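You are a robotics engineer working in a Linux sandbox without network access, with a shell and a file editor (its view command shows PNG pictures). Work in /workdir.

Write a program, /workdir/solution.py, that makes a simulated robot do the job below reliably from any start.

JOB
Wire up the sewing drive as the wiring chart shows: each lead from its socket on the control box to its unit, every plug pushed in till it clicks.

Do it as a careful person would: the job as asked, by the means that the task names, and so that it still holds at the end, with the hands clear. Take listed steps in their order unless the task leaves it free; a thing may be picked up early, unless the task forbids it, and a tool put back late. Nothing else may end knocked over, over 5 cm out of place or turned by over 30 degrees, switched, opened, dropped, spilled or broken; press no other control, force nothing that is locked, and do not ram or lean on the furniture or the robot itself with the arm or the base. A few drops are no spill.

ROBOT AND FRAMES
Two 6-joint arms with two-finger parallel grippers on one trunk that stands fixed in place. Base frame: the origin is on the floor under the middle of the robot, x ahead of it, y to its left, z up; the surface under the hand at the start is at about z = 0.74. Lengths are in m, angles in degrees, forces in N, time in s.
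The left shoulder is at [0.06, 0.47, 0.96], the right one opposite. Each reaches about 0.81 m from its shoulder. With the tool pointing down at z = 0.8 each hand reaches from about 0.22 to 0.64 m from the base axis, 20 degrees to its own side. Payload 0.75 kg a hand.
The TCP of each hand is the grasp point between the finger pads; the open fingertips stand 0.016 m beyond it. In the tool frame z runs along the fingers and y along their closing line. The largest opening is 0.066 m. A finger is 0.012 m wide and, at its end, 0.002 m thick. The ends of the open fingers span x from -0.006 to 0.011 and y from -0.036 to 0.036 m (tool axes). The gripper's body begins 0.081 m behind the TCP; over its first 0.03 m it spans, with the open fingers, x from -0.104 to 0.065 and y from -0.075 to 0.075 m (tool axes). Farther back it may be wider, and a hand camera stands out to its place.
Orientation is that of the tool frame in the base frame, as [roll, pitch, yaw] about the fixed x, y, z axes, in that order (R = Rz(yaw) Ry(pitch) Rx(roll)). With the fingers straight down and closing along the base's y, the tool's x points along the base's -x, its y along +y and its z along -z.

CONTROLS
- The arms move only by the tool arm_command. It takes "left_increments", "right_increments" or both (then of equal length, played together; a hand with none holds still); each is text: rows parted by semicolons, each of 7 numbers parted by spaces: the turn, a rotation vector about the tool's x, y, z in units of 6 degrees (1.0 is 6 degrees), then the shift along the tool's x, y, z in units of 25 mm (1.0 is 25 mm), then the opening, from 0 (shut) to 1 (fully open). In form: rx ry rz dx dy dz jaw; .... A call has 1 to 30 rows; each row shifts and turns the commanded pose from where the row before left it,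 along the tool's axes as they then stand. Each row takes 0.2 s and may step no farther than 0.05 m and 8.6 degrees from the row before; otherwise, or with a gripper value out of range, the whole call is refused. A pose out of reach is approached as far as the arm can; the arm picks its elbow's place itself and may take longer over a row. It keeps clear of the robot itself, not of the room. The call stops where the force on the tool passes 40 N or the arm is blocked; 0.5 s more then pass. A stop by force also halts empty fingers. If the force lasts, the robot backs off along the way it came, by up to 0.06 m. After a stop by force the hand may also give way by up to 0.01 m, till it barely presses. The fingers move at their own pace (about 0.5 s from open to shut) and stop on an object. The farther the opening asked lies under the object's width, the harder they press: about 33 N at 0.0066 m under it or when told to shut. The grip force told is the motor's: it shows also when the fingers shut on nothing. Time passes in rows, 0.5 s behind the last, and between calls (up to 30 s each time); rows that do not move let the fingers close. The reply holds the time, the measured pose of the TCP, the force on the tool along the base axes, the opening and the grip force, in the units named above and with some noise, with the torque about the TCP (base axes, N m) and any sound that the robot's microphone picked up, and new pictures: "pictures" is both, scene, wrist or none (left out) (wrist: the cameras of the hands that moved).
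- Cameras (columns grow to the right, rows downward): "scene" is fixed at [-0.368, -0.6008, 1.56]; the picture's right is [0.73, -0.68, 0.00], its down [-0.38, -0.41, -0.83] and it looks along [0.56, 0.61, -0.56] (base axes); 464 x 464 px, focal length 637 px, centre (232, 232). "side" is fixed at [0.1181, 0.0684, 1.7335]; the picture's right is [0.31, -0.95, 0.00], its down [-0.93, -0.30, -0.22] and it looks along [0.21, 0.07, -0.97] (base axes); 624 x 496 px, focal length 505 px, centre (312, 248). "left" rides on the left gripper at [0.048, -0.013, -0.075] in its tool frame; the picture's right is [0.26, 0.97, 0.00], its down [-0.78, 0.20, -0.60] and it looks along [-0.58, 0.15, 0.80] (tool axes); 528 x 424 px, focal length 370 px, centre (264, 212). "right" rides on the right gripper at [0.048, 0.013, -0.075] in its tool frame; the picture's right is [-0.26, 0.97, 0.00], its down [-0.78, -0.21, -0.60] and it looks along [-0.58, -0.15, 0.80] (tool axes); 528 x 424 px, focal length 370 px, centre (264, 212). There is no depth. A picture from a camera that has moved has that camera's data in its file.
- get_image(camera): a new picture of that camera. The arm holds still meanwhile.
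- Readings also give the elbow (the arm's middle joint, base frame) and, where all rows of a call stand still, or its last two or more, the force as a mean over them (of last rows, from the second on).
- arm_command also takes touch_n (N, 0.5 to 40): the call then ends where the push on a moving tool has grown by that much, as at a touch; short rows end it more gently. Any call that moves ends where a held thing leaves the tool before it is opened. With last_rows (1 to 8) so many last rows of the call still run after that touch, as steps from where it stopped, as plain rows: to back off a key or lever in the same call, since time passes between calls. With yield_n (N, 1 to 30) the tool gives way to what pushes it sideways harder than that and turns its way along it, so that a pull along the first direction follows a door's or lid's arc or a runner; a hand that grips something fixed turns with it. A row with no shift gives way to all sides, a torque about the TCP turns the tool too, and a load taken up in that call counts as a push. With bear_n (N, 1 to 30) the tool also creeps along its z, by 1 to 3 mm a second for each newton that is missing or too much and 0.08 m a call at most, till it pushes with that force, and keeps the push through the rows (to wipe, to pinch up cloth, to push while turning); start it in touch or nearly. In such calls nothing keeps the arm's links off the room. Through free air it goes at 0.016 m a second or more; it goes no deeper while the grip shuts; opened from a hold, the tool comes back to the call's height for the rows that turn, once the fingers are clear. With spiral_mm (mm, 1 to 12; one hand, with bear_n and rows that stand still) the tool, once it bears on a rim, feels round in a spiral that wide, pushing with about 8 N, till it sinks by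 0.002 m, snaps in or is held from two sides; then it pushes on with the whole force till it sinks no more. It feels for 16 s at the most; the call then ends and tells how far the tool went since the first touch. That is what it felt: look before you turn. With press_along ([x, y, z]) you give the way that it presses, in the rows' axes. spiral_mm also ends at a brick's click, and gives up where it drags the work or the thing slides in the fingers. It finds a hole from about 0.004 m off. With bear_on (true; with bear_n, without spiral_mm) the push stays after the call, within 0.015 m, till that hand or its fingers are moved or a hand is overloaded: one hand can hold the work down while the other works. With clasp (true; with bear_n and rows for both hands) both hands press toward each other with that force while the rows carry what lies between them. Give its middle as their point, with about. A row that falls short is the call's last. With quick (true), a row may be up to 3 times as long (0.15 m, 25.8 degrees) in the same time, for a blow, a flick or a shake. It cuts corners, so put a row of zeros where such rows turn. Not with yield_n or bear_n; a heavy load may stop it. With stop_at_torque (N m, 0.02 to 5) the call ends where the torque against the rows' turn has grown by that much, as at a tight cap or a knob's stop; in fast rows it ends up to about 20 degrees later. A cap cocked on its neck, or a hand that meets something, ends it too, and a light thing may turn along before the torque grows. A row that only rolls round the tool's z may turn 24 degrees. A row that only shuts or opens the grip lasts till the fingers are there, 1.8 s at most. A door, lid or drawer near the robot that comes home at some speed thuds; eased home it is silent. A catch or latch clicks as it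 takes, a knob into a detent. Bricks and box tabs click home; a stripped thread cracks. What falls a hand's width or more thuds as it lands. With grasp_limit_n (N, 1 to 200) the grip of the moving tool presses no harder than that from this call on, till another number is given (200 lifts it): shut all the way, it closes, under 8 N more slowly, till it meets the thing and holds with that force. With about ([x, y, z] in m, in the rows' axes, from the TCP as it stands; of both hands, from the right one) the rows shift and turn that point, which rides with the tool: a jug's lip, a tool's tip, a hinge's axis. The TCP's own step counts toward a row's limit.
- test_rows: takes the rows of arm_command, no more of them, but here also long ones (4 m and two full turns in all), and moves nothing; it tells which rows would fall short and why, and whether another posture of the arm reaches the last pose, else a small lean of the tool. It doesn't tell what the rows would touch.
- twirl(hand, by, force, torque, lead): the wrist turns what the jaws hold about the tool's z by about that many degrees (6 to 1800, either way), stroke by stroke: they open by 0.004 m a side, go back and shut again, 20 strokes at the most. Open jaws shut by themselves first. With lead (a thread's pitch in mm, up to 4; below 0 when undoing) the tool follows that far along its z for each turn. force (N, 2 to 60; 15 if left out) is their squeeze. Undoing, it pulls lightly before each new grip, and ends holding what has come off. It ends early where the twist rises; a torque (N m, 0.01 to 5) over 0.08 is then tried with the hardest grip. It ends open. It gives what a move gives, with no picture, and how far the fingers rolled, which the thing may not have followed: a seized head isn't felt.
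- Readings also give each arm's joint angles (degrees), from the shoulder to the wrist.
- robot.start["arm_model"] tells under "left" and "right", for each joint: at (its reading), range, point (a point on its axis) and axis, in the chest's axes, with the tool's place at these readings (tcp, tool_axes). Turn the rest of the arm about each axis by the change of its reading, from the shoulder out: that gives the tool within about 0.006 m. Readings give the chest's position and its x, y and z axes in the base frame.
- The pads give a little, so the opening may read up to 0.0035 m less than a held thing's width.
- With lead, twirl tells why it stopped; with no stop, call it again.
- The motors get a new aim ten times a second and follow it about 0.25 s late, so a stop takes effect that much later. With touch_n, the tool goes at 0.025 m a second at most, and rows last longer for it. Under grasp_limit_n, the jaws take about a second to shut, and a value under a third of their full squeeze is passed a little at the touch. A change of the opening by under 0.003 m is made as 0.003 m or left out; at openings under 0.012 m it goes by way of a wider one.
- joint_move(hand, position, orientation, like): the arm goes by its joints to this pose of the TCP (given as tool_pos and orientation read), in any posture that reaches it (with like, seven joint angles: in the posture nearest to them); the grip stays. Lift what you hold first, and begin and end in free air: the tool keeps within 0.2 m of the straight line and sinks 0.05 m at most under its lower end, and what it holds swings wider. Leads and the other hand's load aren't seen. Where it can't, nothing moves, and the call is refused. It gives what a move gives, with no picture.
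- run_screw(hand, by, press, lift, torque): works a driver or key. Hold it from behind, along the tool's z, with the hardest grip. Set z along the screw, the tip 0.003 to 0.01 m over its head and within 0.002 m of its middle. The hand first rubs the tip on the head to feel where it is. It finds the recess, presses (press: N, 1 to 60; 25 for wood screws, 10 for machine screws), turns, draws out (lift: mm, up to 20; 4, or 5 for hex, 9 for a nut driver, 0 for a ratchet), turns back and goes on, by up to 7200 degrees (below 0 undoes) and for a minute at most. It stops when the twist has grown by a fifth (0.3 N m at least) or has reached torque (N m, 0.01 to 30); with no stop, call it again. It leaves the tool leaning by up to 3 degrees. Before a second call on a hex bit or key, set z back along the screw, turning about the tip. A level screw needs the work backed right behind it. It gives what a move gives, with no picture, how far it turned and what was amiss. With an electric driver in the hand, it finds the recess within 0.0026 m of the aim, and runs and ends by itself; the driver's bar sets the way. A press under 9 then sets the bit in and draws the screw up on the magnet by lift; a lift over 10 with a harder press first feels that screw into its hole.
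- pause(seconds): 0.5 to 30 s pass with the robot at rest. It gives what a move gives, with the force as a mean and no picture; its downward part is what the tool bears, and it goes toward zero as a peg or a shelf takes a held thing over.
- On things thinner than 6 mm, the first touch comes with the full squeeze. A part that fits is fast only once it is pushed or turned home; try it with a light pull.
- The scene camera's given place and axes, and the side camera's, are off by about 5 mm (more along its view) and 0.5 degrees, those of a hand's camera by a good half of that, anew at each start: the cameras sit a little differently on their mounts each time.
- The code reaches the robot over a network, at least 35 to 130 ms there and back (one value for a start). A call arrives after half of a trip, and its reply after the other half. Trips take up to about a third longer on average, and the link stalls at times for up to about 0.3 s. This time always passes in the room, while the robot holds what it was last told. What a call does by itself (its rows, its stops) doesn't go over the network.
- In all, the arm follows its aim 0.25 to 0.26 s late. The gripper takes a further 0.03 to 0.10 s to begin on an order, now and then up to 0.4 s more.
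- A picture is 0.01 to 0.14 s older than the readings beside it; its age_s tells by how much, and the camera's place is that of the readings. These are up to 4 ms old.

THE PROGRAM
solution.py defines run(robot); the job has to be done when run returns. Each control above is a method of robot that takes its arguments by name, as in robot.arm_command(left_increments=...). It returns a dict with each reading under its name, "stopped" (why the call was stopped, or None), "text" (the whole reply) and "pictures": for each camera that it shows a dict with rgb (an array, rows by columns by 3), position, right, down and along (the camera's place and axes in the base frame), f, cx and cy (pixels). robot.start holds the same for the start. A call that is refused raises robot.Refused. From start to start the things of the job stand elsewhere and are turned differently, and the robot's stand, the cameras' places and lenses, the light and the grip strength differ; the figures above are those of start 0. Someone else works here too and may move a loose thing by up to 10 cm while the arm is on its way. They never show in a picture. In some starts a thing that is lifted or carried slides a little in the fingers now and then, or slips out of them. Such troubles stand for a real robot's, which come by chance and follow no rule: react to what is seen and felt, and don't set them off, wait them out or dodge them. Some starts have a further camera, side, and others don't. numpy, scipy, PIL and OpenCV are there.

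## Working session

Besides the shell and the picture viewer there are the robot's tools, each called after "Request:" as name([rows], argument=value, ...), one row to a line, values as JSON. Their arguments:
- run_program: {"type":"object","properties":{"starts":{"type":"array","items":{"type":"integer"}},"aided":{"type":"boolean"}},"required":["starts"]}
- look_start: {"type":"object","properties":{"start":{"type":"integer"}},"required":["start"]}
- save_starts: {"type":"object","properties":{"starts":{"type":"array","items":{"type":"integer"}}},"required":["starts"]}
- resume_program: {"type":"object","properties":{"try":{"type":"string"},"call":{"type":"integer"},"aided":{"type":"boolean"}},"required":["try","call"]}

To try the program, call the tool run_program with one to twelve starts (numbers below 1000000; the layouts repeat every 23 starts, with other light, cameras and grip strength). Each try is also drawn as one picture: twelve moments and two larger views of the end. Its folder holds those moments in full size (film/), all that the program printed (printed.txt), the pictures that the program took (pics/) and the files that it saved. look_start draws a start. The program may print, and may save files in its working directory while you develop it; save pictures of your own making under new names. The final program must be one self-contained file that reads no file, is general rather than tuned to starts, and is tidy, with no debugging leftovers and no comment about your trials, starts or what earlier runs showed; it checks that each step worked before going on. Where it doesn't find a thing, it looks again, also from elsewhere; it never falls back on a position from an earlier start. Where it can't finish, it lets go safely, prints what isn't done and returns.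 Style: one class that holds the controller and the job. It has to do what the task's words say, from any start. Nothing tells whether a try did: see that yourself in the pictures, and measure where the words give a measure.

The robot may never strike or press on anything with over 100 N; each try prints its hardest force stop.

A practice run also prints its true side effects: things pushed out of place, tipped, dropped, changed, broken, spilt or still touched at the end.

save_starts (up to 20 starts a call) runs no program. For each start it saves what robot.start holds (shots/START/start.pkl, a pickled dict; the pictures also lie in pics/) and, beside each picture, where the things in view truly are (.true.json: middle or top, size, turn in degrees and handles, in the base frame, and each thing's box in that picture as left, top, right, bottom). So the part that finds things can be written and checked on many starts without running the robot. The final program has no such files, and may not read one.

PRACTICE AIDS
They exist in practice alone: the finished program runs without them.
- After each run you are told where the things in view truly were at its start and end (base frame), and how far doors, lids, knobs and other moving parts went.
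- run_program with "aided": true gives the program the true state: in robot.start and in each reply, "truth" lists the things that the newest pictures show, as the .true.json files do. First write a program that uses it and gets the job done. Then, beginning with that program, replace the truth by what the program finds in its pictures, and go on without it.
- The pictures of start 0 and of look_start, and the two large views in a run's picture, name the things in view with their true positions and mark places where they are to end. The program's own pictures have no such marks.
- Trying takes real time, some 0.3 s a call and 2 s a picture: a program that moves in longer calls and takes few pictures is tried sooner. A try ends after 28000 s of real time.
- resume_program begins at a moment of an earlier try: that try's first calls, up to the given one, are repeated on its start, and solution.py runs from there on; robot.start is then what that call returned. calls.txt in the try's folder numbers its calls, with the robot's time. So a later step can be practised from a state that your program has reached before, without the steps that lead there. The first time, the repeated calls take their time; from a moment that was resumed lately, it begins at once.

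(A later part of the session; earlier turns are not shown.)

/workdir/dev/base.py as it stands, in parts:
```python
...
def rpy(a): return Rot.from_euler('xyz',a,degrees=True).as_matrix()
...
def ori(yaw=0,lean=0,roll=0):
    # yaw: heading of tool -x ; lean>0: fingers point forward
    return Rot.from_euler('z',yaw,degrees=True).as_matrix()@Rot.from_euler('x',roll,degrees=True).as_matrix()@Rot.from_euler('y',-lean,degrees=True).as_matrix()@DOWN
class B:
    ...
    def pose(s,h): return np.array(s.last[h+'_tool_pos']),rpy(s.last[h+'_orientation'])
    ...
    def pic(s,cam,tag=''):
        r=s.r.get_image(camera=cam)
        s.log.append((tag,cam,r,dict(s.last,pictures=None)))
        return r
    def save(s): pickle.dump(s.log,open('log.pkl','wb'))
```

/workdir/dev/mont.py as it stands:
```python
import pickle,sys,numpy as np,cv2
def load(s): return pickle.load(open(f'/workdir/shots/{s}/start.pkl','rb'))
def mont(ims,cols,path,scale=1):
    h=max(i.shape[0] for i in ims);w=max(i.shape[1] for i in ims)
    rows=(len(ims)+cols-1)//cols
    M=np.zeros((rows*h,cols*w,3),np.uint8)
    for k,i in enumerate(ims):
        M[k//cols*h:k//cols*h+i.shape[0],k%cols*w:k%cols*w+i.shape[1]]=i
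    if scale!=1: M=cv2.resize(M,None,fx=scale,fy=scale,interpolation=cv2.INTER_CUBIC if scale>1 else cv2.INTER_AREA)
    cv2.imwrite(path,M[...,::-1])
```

```bash
cd /workdir; ls runs/004_start0 runs/004_start0/*/ | head -70; cat runs/004_start0/calls.txt | cut -c1-200 | head; head -c 1500 runs/004_start0/printed.txt; cd dev; python3 -c "
from mont import *
import glob
L=pickle.load(open(glob.glob('../runs/004_start0/**/log.pkl',recursive=True)[0],'rb'))
mont([L[i][2]['pictures']['right']['rgb'] for i in (2,3,4,6)],2,'../v/a.png')
print(L[3][2]['truth'])
"
```

```text
runs/004_start0:
calls.txt
film
film.png
log.pkl
pics
printed.txt
solution.py

runs/004_start0/film/:
00_0s.png
01_0s.png
02_5s.png
03_5s.png
04_5s.png
05_5s.png
06_12s.png
07_12s.png
08_12s.png
09_12s.png
10_16s.png
11_16s.png

runs/004_start0/pics/:
000_left.json
000_left.png
000_right.json
000_right.png
000_scene.json
000_scene.png
000_side.json
000_side.png
005_right.json
005_right.png
008_right.json
008_right.png
010_right.json
010_right.png
012_right.json
012_right.png
014_right.json
014_right.png
016_right.json
016_right.png
019_right.json
019_right.png
021_right.json
021_right.png
1 1.4 s arm_command
2 2.3 s arm_command
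3 3.1 s arm_command
4 4.1 s arm_command
5 4.1 s get_image
6 5.3 s arm_command
7 5.3 s get_image
8 6.1 s arm_command
9 6.1 s get_image
10 7.1 s arm_command
/workdir/runs/004_start0
[{'name': 'red lead', 'centre': [0.286, 0.145, 0.743], 'corners': [[0.352, 0.217, 0.747], [0.23, 0.172, 0.742], [0.252, 0.097, 0.742], [0.381, 0.121, 0.747]], 'top_z': 0.747}, {'name': 'red plug', 'centre': [0.375, 0.224, 0.747], 'size': [0.015, 0.015, 0.052], 'yaw': -73.0, 'tilt': 90, 'foot_top_z': [0.74, 0.755]}, {'name': 'red plug', 'centre': [0.404, 0.128, 0.747], 'size': [0.015, 0.015, 0.052], 'yaw': -73.0, 'tilt': 90, 'foot_top_z': [0.74, 0.755]}, {'name': 'yellow lead', 'centre': [0.297, 0.316, 0.743], 'corners': [[0.358, 0.393, 0.747], [0.244, 0.342, 0.742], [0.259, 0.263, 0.742], [0.394, 0.3, 0.747]], 'top_z': 0.747}, {'name': 'yellow plug', 'centre': [0.38, 0.402, 0.747], 'size': [0.015, 0.015, 0.052], 'yaw': -69.0, 'tilt': 90, 'foot_top_z': [0.74, 0.755]}, {'name': 'yellow plug', 'centre': [0.416, 0.309, 0.747], 'size': [0.015, 0.015, 0.052], 'yaw': -69.0, 'tilt': 90, 'foot_top_z': [0.74, 0.755]}, {'name': 'green lead', 'centre': [0.281, -0.197, 0.743], 'corners': [[0.324, -0.108, 0.747], [0.224, -0.183, 0.742], [0.255, -0.256, 0.742], [0.379, -0.192, 0.747]], 'top_z': 0.747}, {'name': 'green plug', 'centre': [0.344, -0.095, 0.747], 'size': [0.015, 0.015, 0.052], 'yaw': -57.0, 'tilt': 90, 'foot_top_z': [0.74, 0.755]}, {'name': 'green plug', 'centre': [0.399, -0.179, 0.747], 'size': [0.015, 0.015, 0.052], 'yaw': -57.0, 'tilt': 90, 'foot_top_z': [0.74, 0.755]}, {'name': 'purple lead', 'centre': [0.341, -0.034, 0.743], 'corners': [[0.384, 0.04[{'name': 'red lead', 'centre': [0.286, 0.145, 0.743], 'corners': [[0.352, 0.217, 0.747], [0.23, 0.172, 0.742], [0.252, 0.097, 0.742], [0.381, 0.121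, 0.747]], 'top_z': 0.747}, {'name': 'red plug', 'centre': [0.375, 0.224, 0.747], 'size': [0.015, 0.015, 0.052], 'yaw': -73.0, 'tilt': 90, 'foot_top_z': [0.74, 0.755]}, {'name': 'red plug', 'centre': [0.404, 0.128, 0.747], 'size': [0.015, 0.015, 0.052], 'yaw': -73.0, 'tilt': 90, 'foot_top_z': [0.74, 0.755]}, {'name': 'yellow lead', 'centre': [0.297, 0.316, 0.743], 'corners': [[0.358, 0.393, 0.747], [0.244, 0.342, 0.742], [0.259, 0.263, 0.742], [0.394, 0.3, 0.747]], 'top_z': 0.747}, {'name': 'yellow plug', 'centre': [0.38, 0.402, 0.747], 'size': [0.015, 0.015, 0.052], 'yaw': -69.0, 'tilt': 90, 'foot_top_z': [0.74, 0.755]}, {'name': 'yellow plug', 'centre': [0.416, 0.309, 0.747], 'size': [0.015, 0.015, 0.052], 'yaw': -69.0, 'tilt': 90, 'foot_top_z': [0.74, 0.755]}, {'name': 'green lead', 'centre': [0.281, -0.197, 0.743], 'corners': [[0.324, -0.108, 0.747], [0.224, -0.183, 0.742], [0.255, -0.256, 0.742], [0.379, -0.192, 0.747]], 'top_z': 0.747}, {'name': 'green plug', 'centre': [0.344, -0.095, 0.747], 'size': [0.015, 0.015, 0.052], 'yaw': -57.0, 'tilt': 90, 'foot_top_z': [0.74, 0.755]}, {'name': 'green plug', 'centre': [0.399, -0.179, 0.747], 'size': [0.015, 0.015, 0.052], 'yaw': -57.0, 'tilt': 90, 'foot_top_z': [0.74, 0.755]}, {'name': 'purple lead', 'centre': [0.341, -0.034, 0.743], 'corners': [[0.384, 0.049, 0.747], [0.281, -0.014, 0.742], [0.31, -0.088, 0.742], [0.444, -0.031, 0.747]], 'top_z': 0.747}, {'name': 'purple plug', 'centre': [0.403, 0.063, 0.747], 'size': [0.015, 0.015, 0.052], 'yaw': -53.0, 'tilt': 90, 'foot_top_z': [0.74, 0.755]}, {'name': 'purple plug', 'centre': [0.463, -0.016, 0.747], 'size': [0.015, 0.015, 0.052], 'yaw': -53.0, 'tilt': 90, 'foot_top_z': [0.74, 0.755]}, {'name': 'keeper nut', 'centre': [0.404, 0.477, 0.749], 'size': [0.024, 0.023, 0.018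], 'yaw': -90.0, 'tilt': 0, 'foot_top_z': [0.74, 0.758]}, {'name': 'guide roller', 'centre': [0.254, 0.487, 0.747], 'size': [0.024, 0.023, 0.014], 'yaw': -90.0, 'tilt': 0, 'foot_top_z': [0.74, 0.754]}, {'name': 'keeper plate', 'centre': [0.325, 0.513, 0.744], 'size': [0.07, 0.046, 0.008], 'yaw': -90.0, 'tilt': 0, 'foot_top_z': [0.74, 0.748]}, {'name': 'keeper nut', 'centre': [0.404, 0.533, 0.749], 'size': [0.024, 0.023, 0.018], 'yaw': -90.0, 'tilt': 0, 'foot_top_z': [0.74, 0.758]}]
```

View /workdir/v/a.png

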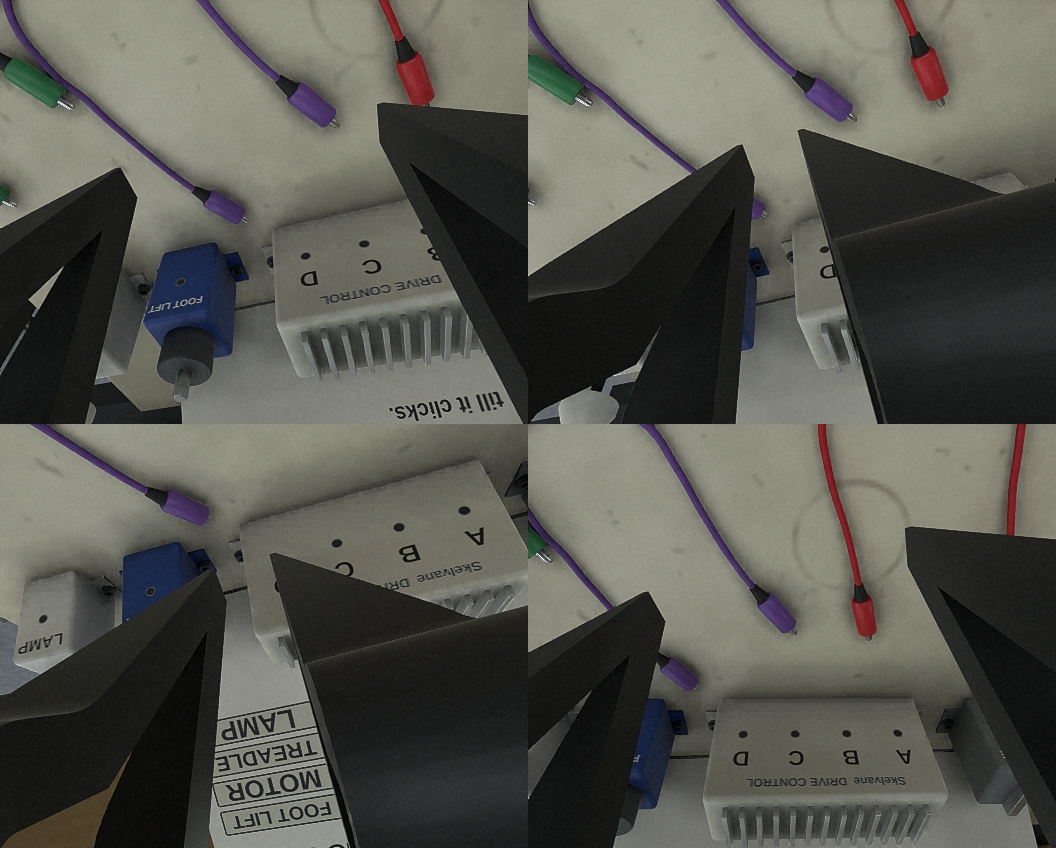

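```bash
cd /workdir; cat >> dev/base.py <<'E'
class Kin:
    def __init__(s,start,h):
        m=start['arm_model'][h]; idx=[0,1,3,4,5,6]; s.idx=idx
        o=np.array(start['chest position']); A=np.array(start['chest axes']).T
        s.q0=np.radians(np.array(m['at'])[idx]); s.lim=np.radians(np.array(m['range'])[idx])
        s.pt=np.array(m['point'])[idx]@A.T+o; s.ax=np.array(m['axis'])[idx]@A.T; s.ax/=np.linalg.norm(s.ax,axis=1)[:,None]
        s.p0=A@np.array(m['tcp'])+o; s.R0=Rot.from_matrix(A@np.array(m['tool_axes']).T).as_matrix()
    def fk(s,q,jac=False):
        R=np.eye(3);t=np.zeros(3);P=[];W=[]
        for i in range(6):
            P.append(R@s.pt[i]+t);W.append(R@s.ax[i])
            Ri=Rot.from_rotvec(s.ax[i]*(q[i]-s.q0[i])).as_matrix()
            t=R@(s.pt[i]-Ri@s.pt[i])+t;R=R@Ri
        p=R@s.p0+t
        if jac:
            W=np.array(W);return p,R@s.R0,np.vstack([np.cross(W,p-np.array(P)).T,W.T])
        return p,R@s.R0
    def ik(s,p,R,q):
        q=np.array(q,float)
        for i in range(60):
            a,A,J=s.fk(q,True)
            e=np.r_[p-a,Rot.from_matrix(R@A.T).as_rotvec()]
            if np.abs(e).max()<1e-6: return q
            d=np.linalg.solve(J.T@J+1e-6*np.eye(6),J.T@e)
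            q+=d*min(1,.3/np.abs(d).max())
        return None
    def q(s,r,h): return np.radians(np.array(r[h+'_joint angles'])[s.idx])
E
cat > solution.py <<'E'
import sys,os
sys.path.insert(0,'/workdir/dev')
from base import *
def run(robot):
    np.set_printoptions(suppress=True,linewidth=200)
    b=B(robot)
    K=Kin(robot.start,'left'); h='left'
    print(robot.test_rows(left_increments='0 0 0 0 0 1 1')['text'])
    p=np.array([.42,.08,.85]);R=ori(0,30,0)
    rec=[]
    def go(p,R,tag,**k):
        b.go(h,p,R,**k); q=K.q(b.last,h); qc=K.ik(p,R,q); print('   ',tag,'dq',np.degrees(q-qc).round(2)); rec.append((tag,p,R,dict(b.last,pictures=None)))
    b.go('right',[.33,-.25,1.0],ori())
    go(p,R,'init')
    go(p,R,'still');go(p,R,'still')
    for ax in range(3):
        for sg,n in((1,8),(-1,16),(1,8)):
            for i in range(n):
                p=p+np.eye(3)[ax]*sg*.002
                go(p,R,f'ax{ax}')
    rng=np.random.default_rng(0)
    for i in range(40):
        pp=p+rng.uniform(-1,1,3)*[.03,.05,.02]; RR=ori(*rng.uniform(-8,8,3)+[0,30,0])
        go(pp,RR,'rand',n=int(rng.choice([3,8])))
        go(pp,RR,'still')
    for i in range(4):
        pp=p+rng.uniform(-1,1,3)*[.03,.05,.02]
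        b.last=robot.joint_move(hand=h,position=list(pp),orientation=list(Rot.from_matrix(R).as_euler('xyz',degrees=True)))
        print('JM',(b.pose(h)[0]-pp)*1e3,b.last['t'])
        b.cmd[h]=(pp,R)
        go(pp,R,'still')
    print(b.last['text'])
    print(robot.test_rows(left_increments='0 0 0 0 0 20 1')['text'])
    print(robot.pause(seconds=3)['text'])
    pickle.dump((robot.start,rec),open('rec.pkl','wb'))
E
```

```text
(no output)
```

Request:
run_program(starts=[0])

```text
start 0: the program ran to its end; ended at 185 s after 191 calls; force stops 0; side effects: none; picture: runs/005_start0/film.png
truly, at the start (base frame, m): red lead middle [0.286, 0.145, 0.743]; red plug middle [0.375, 0.224, 0.747], turned -73.0 degrees; red plug middle [0.404, 0.128, 0.747], turned -73.0 degrees; yellow lead middle [0.297, 0.316, 0.743]; yellow plug middle [0.38, 0.402, 0.747], turned -69.0 degrees; yellow plug middle [0.416, 0.309, 0.747], turned -69.0 degrees; green lead middle [0.281, -0.197, 0.743]; green plug middle [0.344, -0.095, 0.747], turned -57.0 degrees; green plug middle [0.399, -0.179, 0.747], turned -57.0 degrees; purple lead middle [0.341, -0.034, 0.743]; purple plug middle [0.403, 0.063, 0.747], turned -53.0 degrees; purple plug middle [0.463, -0.016, 0.747], turned -53.0 degrees; wiring chart middle [0.674, 0.103, 0.873], turned -88.0 degrees; keeper nut middle [0.404, 0.477, 0.749], turned -90.0 degrees; guide roller middle [0.254, 0.487, 0.747], turned -90.0 degrees; keeper plate middle [0.325, 0.513, 0.744], turned -90.0 degrees
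truly, at the end (base frame, m): red lead middle [0.286, 0.145, 0.743]; red plug middle [0.375, 0.224, 0.747], turned -73.0 degrees; red plug middle [0.404, 0.128, 0.747], turned -73.0 degrees; yellow lead middle [0.297, 0.316, 0.743]; yellow plug middle [0.38, 0.402, 0.747], turned -69.0 degrees; yellow plug middle [0.416, 0.309, 0.747], turned -69.0 degrees; green lead middle [0.281, -0.197, 0.743]; green plug middle [0.344, -0.095, 0.747], turned -57.0 degrees; green plug middle [0.399, -0.179, 0.747], turned -57.0 degrees; purple lead middle [0.341, -0.034, 0.743]; purple plug middle [0.403, 0.063, 0.747], turned -53.0 degrees; purple plug middle [0.463, -0.016, 0.747], turned -53.0 degrees; wiring chart middle [0.674, 0.103, 0.873], turned -88.0 degrees; keeper nut middle [0.404, 0.477, 0.749], turned -90.0 degrees; guide roller middle [0.254, 0.487, 0.747], turned -90.0 degrees; keeper plate middle [0.325, 0.513, 0.744], turned -90.0 degrees
 [ 0.11  0.49  0.95  0.09 -0.03 -0.02]
JM [ -2.41970651   3.86920495 -18.39792449] 176.9
left go [0.4035 0.0662 0.8467] err mm [ -2.4   4.3 -18.3] deg [ 1.8  1.3 -0.2] F [4.3, -7.5, -3.2] w 0.0661 t 177.6 None
    still dq [-0.08  2.03 -0.06  0.4   0.1  -0.56]
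JM [ -5.78459902   3.93863345 -10.17791203] 178.6
left go [0.4225 0.0413 0.8463] err mm [ -5.4   3.6 -10.1] deg [ 1.   0.8 -0.2] F [-4.0, 8.1, 0.5] w 0.0661 t 179.3 None
    still dq [ 0.3   0.52  0.94  0.15 -0.1   0.08]
JM [ -3.91804141   1.26192737 -16.47503649] 180.4
left go [0.39   0.1044 0.8641] err mm [ -4.1   1.7 -16.5] deg [ 1.7  1.3 -0.4] F [4.8, -7.3, -3.3] w 0.0661 t 181.2 None
    still dq [ 0.21  1.92 -0.01  0.36  0.03 -0.34]
t: 181.2
left_tool_pos: [0.3859, 0.1061, 0.8476]
left_orientation: [178.1, 28.7, 178.7]
left_contact_force: [4.8, -7.3, -3.3]
left_mean force: [4.25, -7.05, -2.38]
left_wrist_torque: [0.08, 0.05, 0.06]
left_width: 0.0661
left_finger_force: 0.1
left_joint angles: [58.0, 27.5, 0.0, 98.4, -36.2, 45.2, 81.2]
left_elbow: [0.1609, 0.3081, 1.1989]
right_tool_pos: [0.3294, -0.2508, 1.0019]
right_orientation: [179.7, 0.0, 179.9]
right_contact_force: [-0.5, 1.2, -0.3]
right_mean force: [0.12, 0.13, -0.23]
right_wrist_torque: [0.01, 0.02, -0.04]
right_width: 0.0661
right_finger_force: 0.0
right_joint angles: [39.1, -1.3, 0.0, 102.8, 0.2, 78.3, 39.1]
right_elbow: [0.1012, -0.437, 1.261]
left joints allow a turn about the tool's z of: [250.0, -90.0]
chest position: [-0.0, 0.0, 0.9599]
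chest axes: [[1.0, 0.0, 0.0], [0.0, 1.0, 0.0], [0.0, 0.0, 1.0]]
left hand would fall short: row 1 (row 1: joint 2 at its end (1 is at the shoulder); short by 0.226 m and 0.0 degrees; no clear posture reaches the last pose from here)
t: 184.8
left_tool_pos: [0.386, 0.1066, 0.8482]
left_orientation: [178.1, 28.7, 178.7]
left_contact_force: [3.9, -7.0, -2.8]
left_mean force: [3.7, -6.45, -2.54]
left_wrist_torque: [0.05, 0.05, -0.03]
left_width: 0.0661
left_finger_force: 0.2
left_joint angles: [58.0, 27.4, 0.0, 98.5, -36.2, 45.2, 81.2]
left_elbow: [0.1609, 0.3081, 1.1989]
right_tool_pos: [0.3294, -0.2507, 1.0019]
right_orientation: [179.7, 0.0, 179.9]
right_contact_force: [-0.9, 0.7, 0.4]
right_mean force: [-0.11, 0.06, 0.11]
right_wrist_torque: [0.0, 0.03, 0.01]
right_width: 0.0661
right_finger_force: 0.1
right_joint angles: [39.1, -1.3, 0.0, 102.8, 0.2, 78.3, 39.1]
right_elbow: [0.1012, -0.437, 1.261]
chest position: [-0.0, 0.0, 0.9599]
chest axes: [[1.0, 0.0, 0.0], [0.0, 1.0, 0.0], [0.0, 0.0, 1.0]]
```

```bash
cd /workdir; head -8 runs/005_start0/printed.txt | cut -c1-250; cat > dev/plot.py <<'E'
import numpy as np,cv2
def plots(series,path,cols=3,w=420,h=260):
    ims=[]
    for title,curves in series:
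        im=np.full((h,w,3),255,np.uint8)
        X=np.concatenate([np.array(c[0],float) for c in curves]);Y=np.concatenate([np.array(c[1],float) for c in curves])
        x0,x1,y0,y1=X.min(),X.max()+1e-9,Y.min(),Y.max()+1e-9
        for k,c in enumerate(curves):
            P=np.c_[40+(np.array(c[0])-x0)/(x1-x0)*(w-50),h-20-(np.array(c[1])-y0)/(y1-y0)*(h-40)].astype(int)
            col=[(200,0,0),(0,140,0),(0,0,220),(0,0,0),(0,160,200),(200,0,200)][k%6]
            if len(c)<3: cv2.polylines(im,[P],False,col,1,cv2.LINE_AA)
            for p in P: cv2.circle(im,tuple(map(int,p)),1,col,-1)
        for t,o in((title,(60,12)),(f'{y1:.2f}',(0,24)),(f'{y0:.2f}',(0,h-20)),(f'{x0:.2f}',(40,h-5)),(f'{x1:.2f}',(w-50,h-5))): cv2.putText(im,t,o,0,.4,(0,0,0),1,cv2.LINE_AA)
        ims.append(im)
    while len(ims)%cols: ims.append(np.full((h,w,3),255,np.uint8))
    cv2.imwrite(path,np.vstack([np.hstack(ims[i:i+cols]) for i in range(0,len(ims),cols)]))
E
cd dev; python3 -c "
from base import *; from plot import *
st,rec=pickle.load(open('../runs/005_start0/rec.pkl','rb'))
K=Kin(st,'left')
Q=[];C=[]
for tag,p,R,r in rec:
    q=K.ik(np.array(r['left_tool_pos']),rpy(r['left_orientation']),K.q(r,'left')); Q.append(q);C.append(K.ik(p,R,q))
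    if len(Q)<3: print(np.degrees(q-K.q(r,'left')))
Q=np.degrees(Q);C=np.degrees(C);n=np.arange(len(Q))
plots([(f'j{j}',[(n[:99],C[:99,j]),(n[:99],Q[:99,j])]) for j in range(6)]+[(f'err vs step j{j}',[(np.diff(C[98:,j])[::2],(Q-C)[99::2,j],1),(np.diff(C[98:,j])[::2],(Q-C)[100::2,j],1)]) for j in range(6)],'../v/a.png')
"
```

```text
every row is in reach
right go [ 0.33 -0.25  1.  ] err mm [1.  2.2 0.5] deg [ 0.   0.1 -0.2] F [4.7, 4.3, 2.0] w 0.0661 t 1.6 None
left go [0.42 0.08 0.85] err mm [-1.   4.7  0.5] deg [0.6 0.4 0.2] F [-4.6, 6.1, 1.2] w 0.0661 t 4.0 None
    init dq [-0.18 -0.38  0.53  0.33  0.51 -0.43]
left go [0.42 0.08 0.85] err mm [0.4 4.2 0.6] deg [0.7 0.1 0.1] F [-4.0, 6.2, 1.8] w 0.0661 t 4.7 None
    still dq [-0.18 -0.28  0.43 -0.07  0.41 -0.43]
left go [0.42 0.08 0.85] err mm [0.5 4.  0.6] deg [0.7 0.1 0.1] F [-3.8, 6.0, 2.1] w 0.0661 t 5.5 None
    still dq [-0.18 -0.28  0.33 -0.07  0.41 -0.43]
[-0.0058225  -0.05074079 -0.01293511 -0.00813962  0.0439559  -0.00536288]
[-0.02102935  0.00349331 -0.10017851  0.00755554  0.09997939  0.05993641]
```

View /workdir/v/a.png

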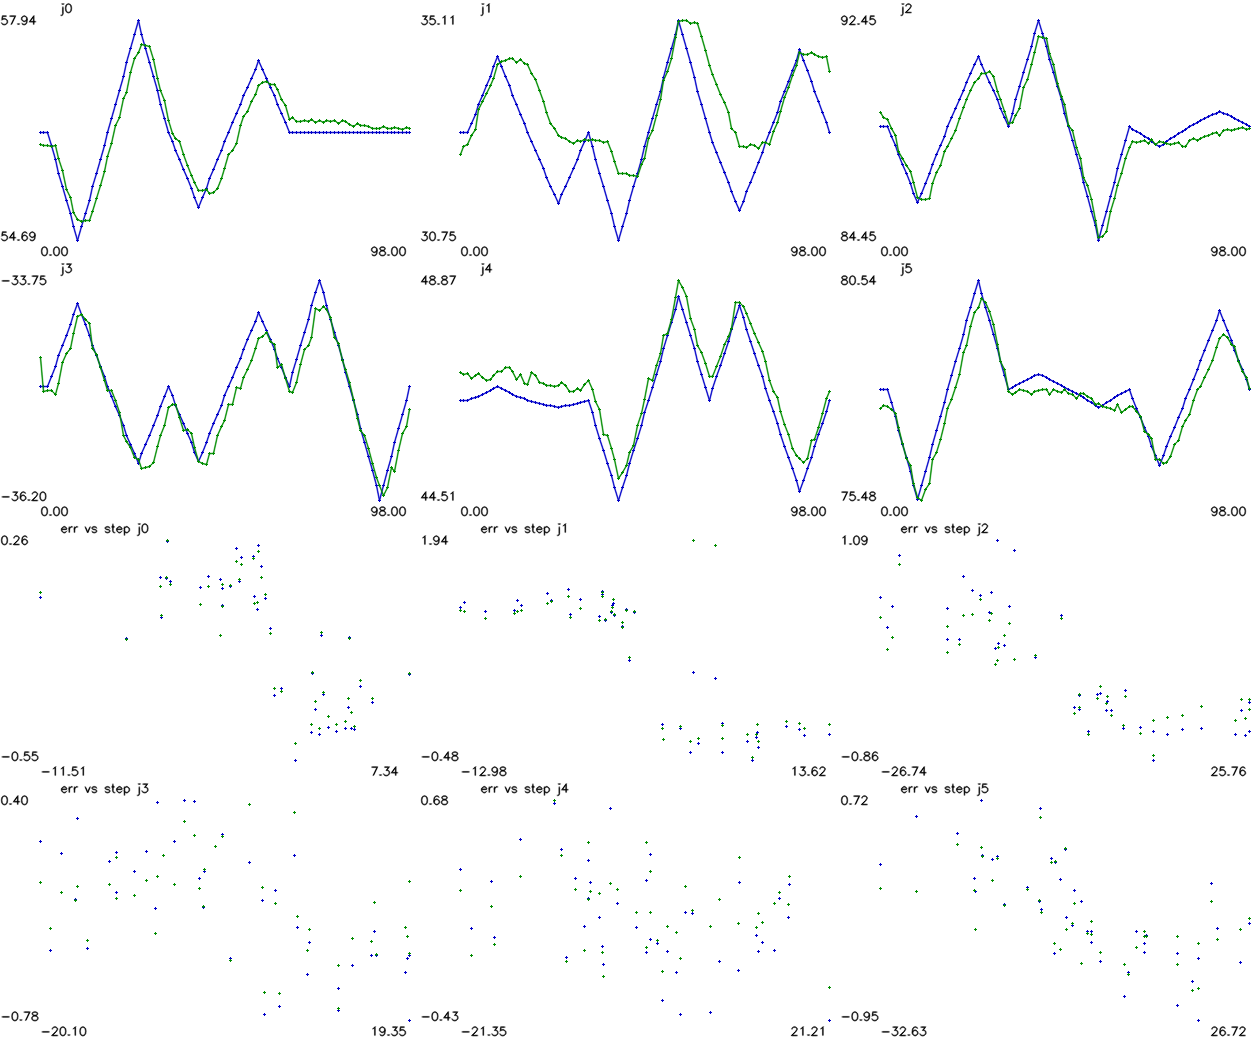

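```bash
cd /workdir
cat > solution.py <<'E'
import sys,os
sys.path.insert(0,'/workdir/dev')
from base import *
def run(robot):
    np.set_printoptions(suppress=True,linewidth=200)
    b=B(robot)
    yc=(robot.start['left_tool_pos'][1]+robot.start['right_tool_pos'][1])/2
    yc=np.clip(yc,-.1,.1)
    rng=np.random.default_rng(0)
    park={'left':[.28,.40,1.0],'right':[.28,-.40,1.0]}
    for h in park: b.go(h,park[h],ori())
    b.pic('scene');b.pic('side')
    for h,sg in(('left',1),('right',-1)):
        n=0;ys=np.linspace(yc+sg*.22,-sg*.02,22)
        for y in ys:
            while True:
                p=np.array([rng.uniform(.30,.46),y+rng.uniform(-.02,.02),rng.uniform(.80,.88)])
                R=ori(rng.uniform(-35,15)*sg,rng.uniform(12,38),-sg*rng.uniform(-5,25))
                w=p-.2*R[:,2]
                if np.linalg.norm(w-[.06,sg*.47,.96])<.575: break
            b.go(h,p,R); b.pic(h)
        b.go(h,park[h],ori())
    b.save()
E
```

```text
(no output)
```

Request:
run_program(starts=[0,5,3])

```text
start 0: the program ran to its end; ended at 72 s after 94 calls; force stops 0; side effects: none; picture: runs/006_start0/film.png
truly, at the start (base frame, m): red lead middle [0.286, 0.145, 0.743]; red plug middle [0.375, 0.224, 0.747], turned -73.0 degrees; red plug middle [0.404, 0.128, 0.747], turned -73.0 degrees; yellow lead middle [0.297, 0.316, 0.743]; yellow plug middle [0.38, 0.402, 0.747], turned -69.0 degrees; yellow plug middle [0.416, 0.309, 0.747], turned -69.0 degrees; green lead middle [0.281, -0.197, 0.743]; green plug middle [0.344, -0.095, 0.747], turned -57.0 degrees; green plug middle [0.399, -0.179, 0.747], turned -57.0 degrees; purple lead middle [0.341, -0.034, 0.743]; purple plug middle [0.403, 0.063, 0.747], turned -53.0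 degrees; purple plug middle [0.463, -0.016, 0.747], turned -53.0 degrees; wiring chart middle [0.674, 0.103, 0.873], turned -88.0 degrees; keeper nut middle [0.404, 0.477, 0.749], turned -90.0 degrees; guide roller middle [0.254, 0.487, 0.747], turned -90.0 degrees; keeper plate middle [0.325, 0.513, 0.744], turned -90.0 degrees
truly, at the end (base frame, m): red lead middle [0.286, 0.145, 0.743]; red plug middle [0.375, 0.224, 0.747], turned -73.0 degrees; red plug middle [0.404, 0.128, 0.747], turned -73.0 degrees; yellow lead middle [0.297, 0.316, 0.743]; yellow plug middle [0.38, 0.402, 0.747], turned -69.0 degrees; yellow plug middle [0.416, 0.309, 0.747], turned -69.0 degrees; green lead middle [0.281, -0.197, 0.743]; green plug middle [0.344, -0.095, 0.747], turned -57.0 degrees; green plug middle [0.399, -0.179, 0.747], turned -57.0 degrees; purple lead middle [0.341, -0.034, 0.743]; purple plug middle [0.403, 0.063, 0.747], turned -53.0 degrees; purple plug middle [0.463, -0.016, 0.747], turned -53.0 degrees; keeper nut middle [0.404, 0.477, 0.749], turned -90.0 degrees; keeper plate middle [0.325, 0.513, 0.744], turned -90.0 degrees; keeper nut middle [0.404, 0.533, 0.749], turned -90.0 degrees; arm handle middle [0.469, 0.533, 0.771], turned -90.0 degrees
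 0.365  -0.1003  0.8034] err mm [ 1.9  0.6 -3.5] deg [-0.6  0.  -0.1] F [3.8, 5.6, -4.3] w 0.0661 t 44.5 None
right go [ 0.3016 -0.1149  0.8063] err mm [ 3.2  1.4 -2.3] deg [ 0.  -0.3 -0.5] F [2.5, 4.5, -4.1] w 0.0661 t 45.5 None
right go [ 0.451  -0.1172  0.8692] err mm [-3.5 -2.2  1.2] deg [ 0.3  0.2 -0.5] F [-6.0, -5.5, 0.4] w 0.0661 t 47.1 None
right go [ 0.3782 -0.076   0.8621] err mm [ 1.2 -0.8 -5.1] deg [-0.7 -0.   0.3] F [6.0, 5.6, -2.9] w 0.0661 t 48.3 None
right go [ 0.441  -0.0875  0.8275] err mm [ 0.2 -3.7  2.3] deg [0.2 0.2 0.1] F [-5.4, -7.2, 0.7] w 0.0661 t 49.9 None
right go [ 0.4408 -0.0682  0.8534] err mm [ 1.5 -1.3 -7.2] deg [-0.6  0.5 -0.4] F [5.5, 7.0, -3.7] w 0.0661 t 51.1 None
right go [ 0.4377 -0.0836  0.8113] err mm [-2.   0.1  2.9] deg [ 0.3 -0.1 -0.1] F [-5.3, -7.0, 1.7] w 0.0661 t 52.3 None
right go [ 0.3633 -0.0499  0.8449] err mm [ 2.3 -1.5 -5.4] deg [-0.5 -0.1 -0.1] F [4.9, 7.8, -1.7] w 0.0661 t 53.5 None
right go [ 0.3837 -0.0756  0.8786] err mm [ 2.2  1.3 -4.6] deg [-0.3 -0.2 -0.2] F [5.2, 6.9, -1.5] w 0.0661 t 54.5 None
right go [ 0.4565 -0.0483  0.8256] err mm [ 0.1 -4.   2.6] deg [-0.1  0.6 -0.6] F [-4.6, -7.0, 2.1] w 0.0661 t 55.9 None
right go [ 0.3924 -0.0406  0.877 ] err mm [ 0.2  3.1 -5.6] deg [-0.7  0.   0.4] F [5.4, 7.8, -2.2] w 0.0661 t 57.1 None
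right go [ 0.3284 -0.042   0.805 ] err mm [ 1.1 -1.9  2.7] deg [ 0.  -0.5  0.1] F [-4.1, -6.9, 0.8] w 0.0661 t 58.7 None
right go [ 0.4398 -0.0315  0.873 ] err mm [-3.2  0.2  0.8] deg [-0.   0.4  0.2] F [-5.8, -9.4, 0.8] w 0.0661 t 60.1 None
right go [ 0.3118 -0.0403  0.8695] err mm [ 2.8  0.7 -5.7] deg [-0.7 -0.5 -0.1] F [3.3, 9.9, -2.3] w 0.0661 t 61.5 None
right go [ 0.4078 -0.0232  0.8569] err mm [-1.6 -3.2  1.2] deg [-0.7  0.1 -0.3] F [-5.8, -6.5, 0.5] w 0.0661 t 62.7 None
right go [ 0.3148 -0.0056  0.8158] err mm [2.3 3.8 8.6] deg [ 0.9 -0.5  0.1] F [0.5, 1.6, 3.4] w 0.0661 t 63.9 None
right go [0.3293 0.0169 0.8641] err mm [ 1.3 -4.8 -4.7] deg [-0.4  0.1 -0.4] F [-1.5, -4.5, -1.1] w 0.0661 t 65.1 None
right go [0.4048 0.0222 0.8052] err mm [ 0.1 -1.8  2. ] deg [ 0.  -0.3 -0.1] F [-5.0, -10.6, 1.1] w 0.0661 t 66.3 None
right go [0.459  0.0241 0.8388] err mm [-3.   0.8 -9.7] deg [-0.6  0.6 -0.3] F [5.7, 10.7, -3.4] w 0.0661 t 67.8 None
right go [0.4133 0.0316 0.8639] err mm [  1.2  -0.2 -10.5] deg [-0.9  0.  -0.4] F [5.9, 11.2, -2.9] w 0.0661 t 68.9 None
right go [ 0.28 -0.4   1.  ] err mm [ 1.9  2.9 -0.1] deg [ 0.9 -0.5 -0.2] F [5.4, 2.0, 1.1] w 0.0661 t 71.9 None

start 5: the program ran to its end; ended at 74 s after 94 calls; force stops 0; side effects: none; picture: runs/006_start5/film.png
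truly, at the start (base frame, m): red lead middle [0.338, -0.029, 0.743]; red plug middle [0.437, 0.036, 0.747], turned -81.0 degrees; red plug middle [0.452, -0.062, 0.747], turned -81.0 degrees; yellow lead middle [0.34, 0.192, 0.743]; yellow plug middle [0.453, 0.231, 0.747], turned -96.0 degrees; yellow plug middle [0.443, 0.131, 0.747], turned -96.0 degrees; green lead middle [0.249, -0.194, 0.743]; green plug middle [0.369, -0.19, 0.747], turned -113.0 degrees; green plug middle [0.33, -0.282, 0.747], turned -113.0 degrees; purple lead middle [0.266, -0.065, 0.744]; purple plug middle [0.376, -0.018, 0.747], turned -90.0 degrees; purple plug middle [0.373, -0.116, 0.747], turned -91.0 degrees; wiring chart middle [0.673, -0.106, 0.873], turned -91.0 degrees; guide roller middle [0.254, 0.387, 0.747], turned -90.0 degrees; keeper nut middle [0.404, 0.377, 0.749], turned -90.0 degrees
truly, at the end (base frame, m): red lead middle [0.338, -0.029, 0.743]; red plug middle [0.437, 0.036, 0.747], turned -81.0 degrees; red plug middle [0.452, -0.062, 0.747], turned -81.0 degrees; yellow lead middle [0.34, 0.192, 0.743]; yellow plug middle [0.453, 0.231, 0.747], turned -96.0 degrees; yellow plug middle [0.443, 0.131, 0.747], turned -96.0 degrees; green lead middle [0.249, -0.194, 0.743]; green plug middle [0.369, -0.19, 0.747], turned -113.0 degrees; green plug middle [0.33, -0.282, 0.747], turned -113.0 degrees; purple lead middle [0.266, -0.065, 0.744]; purple plug middle [0.376, -0.018, 0.747], turned -90.0 degrees; purple plug middle [0.373, -0.116, 0.747], turned -91.0 degrees; green stop pin middle [0.409, 0.503, 0.78], turned -90.0 degrees; red stop pin middle [0.453, 0.503, 0.78], turned -90.0 degrees; black lock pin middle [0.365, 0.503, 0.771], turned -90.0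 degrees; arm handle middle [0.469, 0.433, 0.771], turned -90.0 degrees
[0.6, 1.1, 1.4] w 0.0661 t 46.4 None
right go [ 0.3016 -0.2014  0.8063] err mm [-24.3 -19.3  -9.2] deg [14.2  3.1  8.6] F [5.6, 2.7, -4.9] w 0.0661 t 47.5 None
right go [ 0.451  -0.199   0.8692] err mm [-28.8  -8.8 -13.6] deg [14.2  3.3  9.5] F [-5.7, -2.1, 1.5] w 0.0661 t 49.5 None
right go [ 0.3782 -0.153   0.8621] err mm [-29.1 -23.   -2.7] deg [13.8  3.3  9.5] F [5.3, 2.0, -3.3] w 0.0661 t 50.7 None
right go [ 0.441  -0.1596  0.8275] err mm [-35.3  -6.7  -1.7] deg [14.2  3.2  8.8] F [-4.3, -4.4, 0.7] w 0.0661 t 52.4 None
right go [ 0.4408 -0.1355  0.8534] err mm [-32.5 -13.6  -5. ] deg [12.2  5.2  8.9] F [3.2, 3.5, -3.2] w 0.0661 t 54.0 None
right go [ 0.4377 -0.1461  0.8113] err mm [-39.   -6.8  -0.8] deg [12.8  5.   9. ] F [-4.6, -4.3, 2.4] w 0.0661 t 55.3 None
right go [ 0.3633 -0.1076  0.8449] err mm [-34.6 -26.4   6.2] deg [12.1  4.9  9.1] F [4.7, 5.2, -2.1] w 0.0661 t 56.5 None
right go [ 0.3837 -0.1285  0.8786] err mm [-36.4 -31.3  -6. ] deg [11.8  6.   9.3] F [-1.2, 0.5, -3.7] w 0.0661 t 57.5 None
right go [ 0.4565 -0.0964  0.8256] err mm [-46.   -9.9   8.4] deg [12.7  5.6  8.8] F [-4.3, -3.5, 1.9] w 0.0661 t 59.0 None
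right go [ 0.3924 -0.0839  0.877 ] err mm [-38.6 -25.4   8.8] deg [12.1  5.3  9.5] F [5.2, 5.0, -1.4] w 0.0661 t 60.2 None
right go [ 0.3284 -0.0805  0.805 ] err mm [-43.8 -25.6  22.3] deg [12.5  4.3  9.3] F [-0.9, -3.1, 1.5] w 0.0661 t 61.9 None
right go [ 0.4398 -0.0651  0.873 ] err mm [-49.  -20.4  14.2] deg [12.5  5.2  9.4] F [-3.2, -5.4, 1.6] w 0.0661 t 63.4 None
right go [ 0.3118 -0.0692  0.8695] err mm [-36.8 -39.3  20.5] deg [12.1  4.7  8.8] F [2.7, 5.8, -1.9] w 0.0661 t 64.8 None
right go [ 0.4078 -0.0473  0.8569] err mm [-50.4 -26.5  20.7] deg [11.7  4.8  9.6] F [-4.3, -4.6, 1.2] w 0.0661 t 66.0 None
right go [ 0.3148 -0.0249  0.8158] err mm [-51.6 -32.4  29.9] deg [12.   5.1  9.5] F [3.3, 5.9, -3.8] w 0.0661 t 67.4 None
right go [0.3293 0.0025 0.8641] err mm [-65.7 -59.9 -17.5] deg [21.7 15.7 -3.5] F [1.9, 4.5, -2.3] w 0.0661 t 68.2 None
right go [0.4048 0.0125 0.8052] err mm [-141.2  -70.    41.3] deg [31.7  1.6  8.8] F [-0.4, 1.2, -2.5] w 0.0661 t 69.0 None
right go [0.459  0.0192 0.8388] err mm [-144.5  -81.2   35.7] deg [31.2  2.5  8.6] F [0.2, 3.0, -3.6] w 0.0661 t 70.5 None
right go [0.4133 0.0316 0.8639] err mm [-138.5 -100.6   42.9] deg [31.6  1.4  8.6] F [2.1, 5.5, -3.7] w 0.0661 t 71.5 None
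right go [ 0.28 -0.4   1.  ] err mm [ -51.2   21.1 -170.9] deg [36.1 -9.3 11.6] F [-3.4, 1.6, 1.2] w 0.0661 t 74.0 None

start 3: the program ran to its end; ended at 75 s after 94 calls; force stops 1, the hardest at 40 N; side effects: none; picture: runs/006_start3/film.png
truly, at the start (base frame, m): red lead middle [0.272, 0.054, 0.743]; red plug middle [0.376, 0.11, 0.747], turned -86.0 degrees; red plug middle [0.383, 0.011, 0.747], turned -86.0 degrees; yellow lead middle [0.264, 0.309, 0.743]; yellow plug middle [0.381, 0.286, 0.747], turned -126.0 degrees; yellow plug middle [0.322, 0.205, 0.747], turned -126.0 degrees; green lead middle [0.265, -0.141, 0.744]; green plug middle [0.365, -0.077, 0.747], turned -83.0 degrees; green plug middle [0.379, -0.176, 0.747], turned -82.0 degrees; purple lead middle [0.269, -0.08, 0.743]; purple plug middle [0.381, -0.041, 0.747], turned -96.0 degrees; purple plug middle [0.372, -0.14, 0.747], turned -96.0 degrees; wiring chart middle [0.622, -0.003, 0.873], turned -91.0 degrees; keeper nut middle [0.354, 0.377, 0.749], turned -90.0 degrees; keeper plate middle [0.275, 0.413, 0.744], turned -90.0 degrees; arm handle middle [0.419, 0.433, 0.771], turned -90.0 degrees
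truly, at the end (base frame, m): red lead middle [0.272, 0.054, 0.743]; red plug middle [0.376, 0.11, 0.747], turned -86.0 degrees; red plug middle [0.383, 0.011, 0.747], turned -86.0 degrees; yellow lead middle [0.264, 0.309, 0.743]; yellow plug middle [0.381, 0.286, 0.747], turned -126.0 degrees; yellow plug middle [0.322, 0.205, 0.747], turned -126.0 degrees; green lead middle [0.265, -0.141, 0.744]; green plug middle [0.365, -0.077, 0.747], turned -83.0 degrees; green plug middle [0.379, -0.176, 0.747], turned -82.0 degrees; purple lead middle [0.269, -0.08, 0.743]; purple plug middle [0.381, -0.041, 0.747], turned -96.0 degrees; purple plug middle [0.372, -0.14, 0.747], turned -96.0 degrees; red stop pin middle [0.403, 0.503, 0.78], turned -90.0 degrees; arm handle middle [0.419, 0.433, 0.771], turned -90.0 degrees; green stop pin middle [0.359, 0.503, 0.78], turned -90.0 degrees; black lock pin middle [0.315, 0.503, 0.771], turned -90.0 degrees
[4.1, 3.6, -3.8] w 0.066 t 46.2 None
right go [ 0.451  -0.1881  0.8692] err mm [41.6 -3.5 31.4] deg [-4.6 -9.6 17. ] F [-5.6, -2.8, 0.3] w 0.066 t 47.9 None
right go [ 0.3782 -0.1428  0.8621] err mm [ 40.8 -29.6  10.9] deg [-5.3 -9.2 17.3] F [6.4, 3.9, -1.6] w 0.066 t 49.1 None
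right go [ 0.441  -0.15    0.8275] err mm [ 43.5 -15.7  27.2] deg [-4.5 -9.5 16.7] F [-4.6, -5.6, 1.1] w 0.066 t 50.9 None
right go [ 0.4408 -0.1266  0.8534] err mm [ 35.5 -16.3  16.3] deg [-5.3 -9.2 16.1] F [3.9, 4.1, -1.9] w 0.066 t 52.2 None
right go [ 0.4377 -0.1378  0.8113] err mm [38.5 -4.1 41.2] deg [ -3.6 -11.3  17.8] F [-16.8, -8.3, 17.0] w 0.066 t 53.6 None
right go [ 0.3633 -0.1     0.8449] err mm [ 32.3 -38.5   3.7] deg [-5.2 -9.6 16.8] F [3.9, 3.0, -4.0] w 0.066 t 55.0 None
right go [ 0.3837 -0.1214  0.8786] err mm [ 26.2 -30.6   3.1] deg [-5.6 -9.1 17. ] F [0.0, 0.7, -4.0] w 0.066 t 56.0 None
right go [ 0.4565 -0.09    0.8256] err mm [ 16.8 -22.4  29.9] deg [-3.6 -6.  13.9] F [0.9, 0.5, -0.4] w 0.0657 t 57.7 stopped in row 4 (right hand): the force on the tool passed its limit at 40 N (the readings are from after the stop); the commanded pose is now the measured one
right go [ 0.3924 -0.0782  0.877 ] err mm [ 10.4 -32.4  18.3] deg [-4.1 -6.  14.1] F [4.6, 4.9, -2.1] w 0.066 t 59.0 None
right go [ 0.3284 -0.0754  0.805 ] err mm [ 24.3 -52.5  24. ] deg [-2.8 -6.9 13.9] F [0.5, 1.4, 2.2] w 0.066 t 60.6 None
right go [ 0.4398 -0.0607  0.873 ] err mm [  5.3 -29.4  27. ] deg [-3.5 -5.6 13.6] F [-3.0, -6.0, 1.4] w 0.066 t 62.1 None
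right go [ 0.3118 -0.0654  0.8695] err mm [ 14.4 -54.8  12.4] deg [-3.9 -6.4 13.6] F [1.9, 5.4, -2.9] w 0.066 t 63.5 None
right go [ 0.4078 -0.0441  0.8569] err mm [  0.7 -38.2  23.5] deg [-4.3 -6.  14.2] F [-3.7, -4.4, 0.7] w 0.066 t 64.8 None
right go [ 0.3148 -0.0223  0.8158] err mm [  9.9 -59.9  11.3] deg [-3.5 -6.1 13.4] F [2.9, 4.8, -1.1] w 0.066 t 66.4 None
right go [0.3293 0.0044 0.8641] err mm [ -4.9 -59.5   1.8] deg [-4.6 -5.5 13.5] F [0.4, 0.2, -3.5] w 0.066 t 67.7 None
right go [0.4048 0.0138 0.8052] err mm [ -5.3 -40.4  20.2] deg [-3.5 -6.4 13.9] F [-4.0, -6.0, 1.2] w 0.066 t 69.0 None
right go [0.459  0.0199 0.8388] err mm [-14.8 -25.7  18.1] deg [-4.  -5.4 13.5] F [-4.0, -4.2, -0.9] w 0.066 t 70.4 None
right go [0.4133 0.0316 0.8639] err mm [-11.9 -36.2   8.5] deg [-4.7 -5.8 13.4] F [4.1, 6.2, -2.6] w 0.066 t 71.5 None
right go [ 0.28 -0.4   1.  ] err mm [ 74.4 -45.2  28.4] deg [-2.9 -5.3 13.6] F [0.0, 1.0, -2.3] w 0.066 t 74.5 None
```

```bash
cd /workdir/dev; python3 -c "
from mont import *
L=pickle.load(open('../runs/006_start0/log.pkl','rb'))
mont([L[i][2]['pictures'][L[i][1]]['rgb'] for i in (2,5,9,13,16,20,26,30,36)],3,'../v/a.png')
for s in (5,3):
  L=pickle.load(open(f'../runs/006_start{s}/log.pkl','rb'))
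  for i,l in enumerate(L):
    t=[x for x in l[3]['text'].split('\n') if 'short' in x or 'reach' in x or 'stop' in x]
    if t: print(s,i,t,l[3]['stopped'],l[3][l[1]+'_joint angles'],[k for k in l[3] if 'short' in k])
"
```

```text
5 3 ["left hand out of reach, approached as far as the arm can: row 3 (row 3: the arm can't take that pose from this posture; short by 0.005 m and 7.0 degrees)"] None [36.6, 18.8, 0.0, 126.4, 69.6, 3.7, -46.8] []
5 25 ["right hand out of reach, approached as far as the arm can: row 1 (row 1: the arm can't take that pose from this posture; short by 0.01 m and 5.0 degrees)"] None [32.6, 17.1, 0.0, 126.0, 28.1, 2.0, -4.9] []
5 31 ["right hand out of reach, approached as far as the arm can: row 3 (row 3: the arm can't take that pose from this posture; short by 0.004 m and 2.0 degrees)"] None [45.5, 17.9, 0.0, 120.3, -66.1, 7.4, 123.3] []
5 42 ["right hand out of reach, approached as far as the arm can: row 1 (row 1: the arm can't take that pose from this posture; short by 0.017 m and 6.0 degrees)"] None [64.6, 16.3, 0.0, 124.5, 64.0, -2.2, 5.0] []
5 43 ["right hand out of reach, approached as far as the arm can: row 1 (row 1: the arm can't take that pose from this posture; short by 0.029 m and 7.0 degrees)"] None [64.6, 16.2, 0.0, 124.5, 66.2, -2.2, 2.7] []
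3 3 ["left hand out of reach, approached as far as the arm can: row 3 (row 3: the arm can't take that pose from this posture; short by 0.005 m and 6.0 degrees)"] None [34.9, 17.7, 0.0, 128.0, 74.1, 4.2, -52.9] []
3 25 ["right hand out of reach, approached as far as the arm can: row 1 (row 1: the arm can't take that pose from this posture; short by 0.01 m and 5.0 degrees)"] None [34.4, 18.1, 0.0, 124.9, 6.3, 1.4, 18.6] []
3 26 ["right hand out of reach, approached as far as the arm can: row 1 (row 1: the arm can't take that pose from this posture; short by 0.022 m and 6.0 degrees)"] None [34.6, 18.1, 0.0, 124.9, 7.1, 1.3, 18.6] []
3 35 ['stops so far: 1, the hardest at 40 N', 'stopped in row 4 (right hand): the force on the tool passed its limit at 40 N (the readings are from after the stop); the commanded pose is now the measured one'] stopped in row 4 (right hand): the force on the tool passed its limit at 40 N (the readings are from after the stop); the commanded pose is now the measured one [43.3, 28.3, 0.0, 96.9, -17.0, 23.4, 16.0] []
3 36 ['stops so far: 1, the hardest at 40 N'] None [41.9, 18.2, 0.0, 103.2, 20.6, 33.4, -16.4] []
3 37 ['stops so far: 1, the hardest at 40 N'] None [54.4, 21.6, 0.0, 110.7, -21.6, 31.6, 58.6] []
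3 38 ['stops so far: 1, the hardest at 40 N'] None [55.6, 26.9, 0.0, 93.2, -49.5, 42.7, 76.1] []
3 39 ['stops so far: 1, the hardest at 40 N'] None [63.8, 14.8, 0.0, 112.3, -39.8, 41.5, 73.6] []
3 40 ['stops so far: 1, the hardest at 40 N'] None [48.0, 21.7, 0.0, 102.0, 0.5, 24.3, 23.5] []
3 41 ['stops so far: 1, the hardest at 40 N'] None [60.6, 21.2, 0.0, 119.3, -70.1, 12.3, 121.8] []
3 42 ['stops so far: 1, the hardest at 40 N'] None [64.7, 19.8, 0.0, 111.4, -50.9, 23.4, 84.9] []
3 43 ['stops so far: 1, the hardest at 40 N'] None [60.1, 39.2, 0.0, 81.7, -31.3, 44.7, 72.7] []
3 44 ['stops so far: 1, the hardest at 40 N'] None [58.3, 39.6, 0.0, 78.4, -42.0, 38.4, 56.6] []
3 45 ['stops so far: 1, the hardest at 40 N'] None [60.4, 33.2, 0.0, 85.8, -35.6, 35.5, 51.2] []
```

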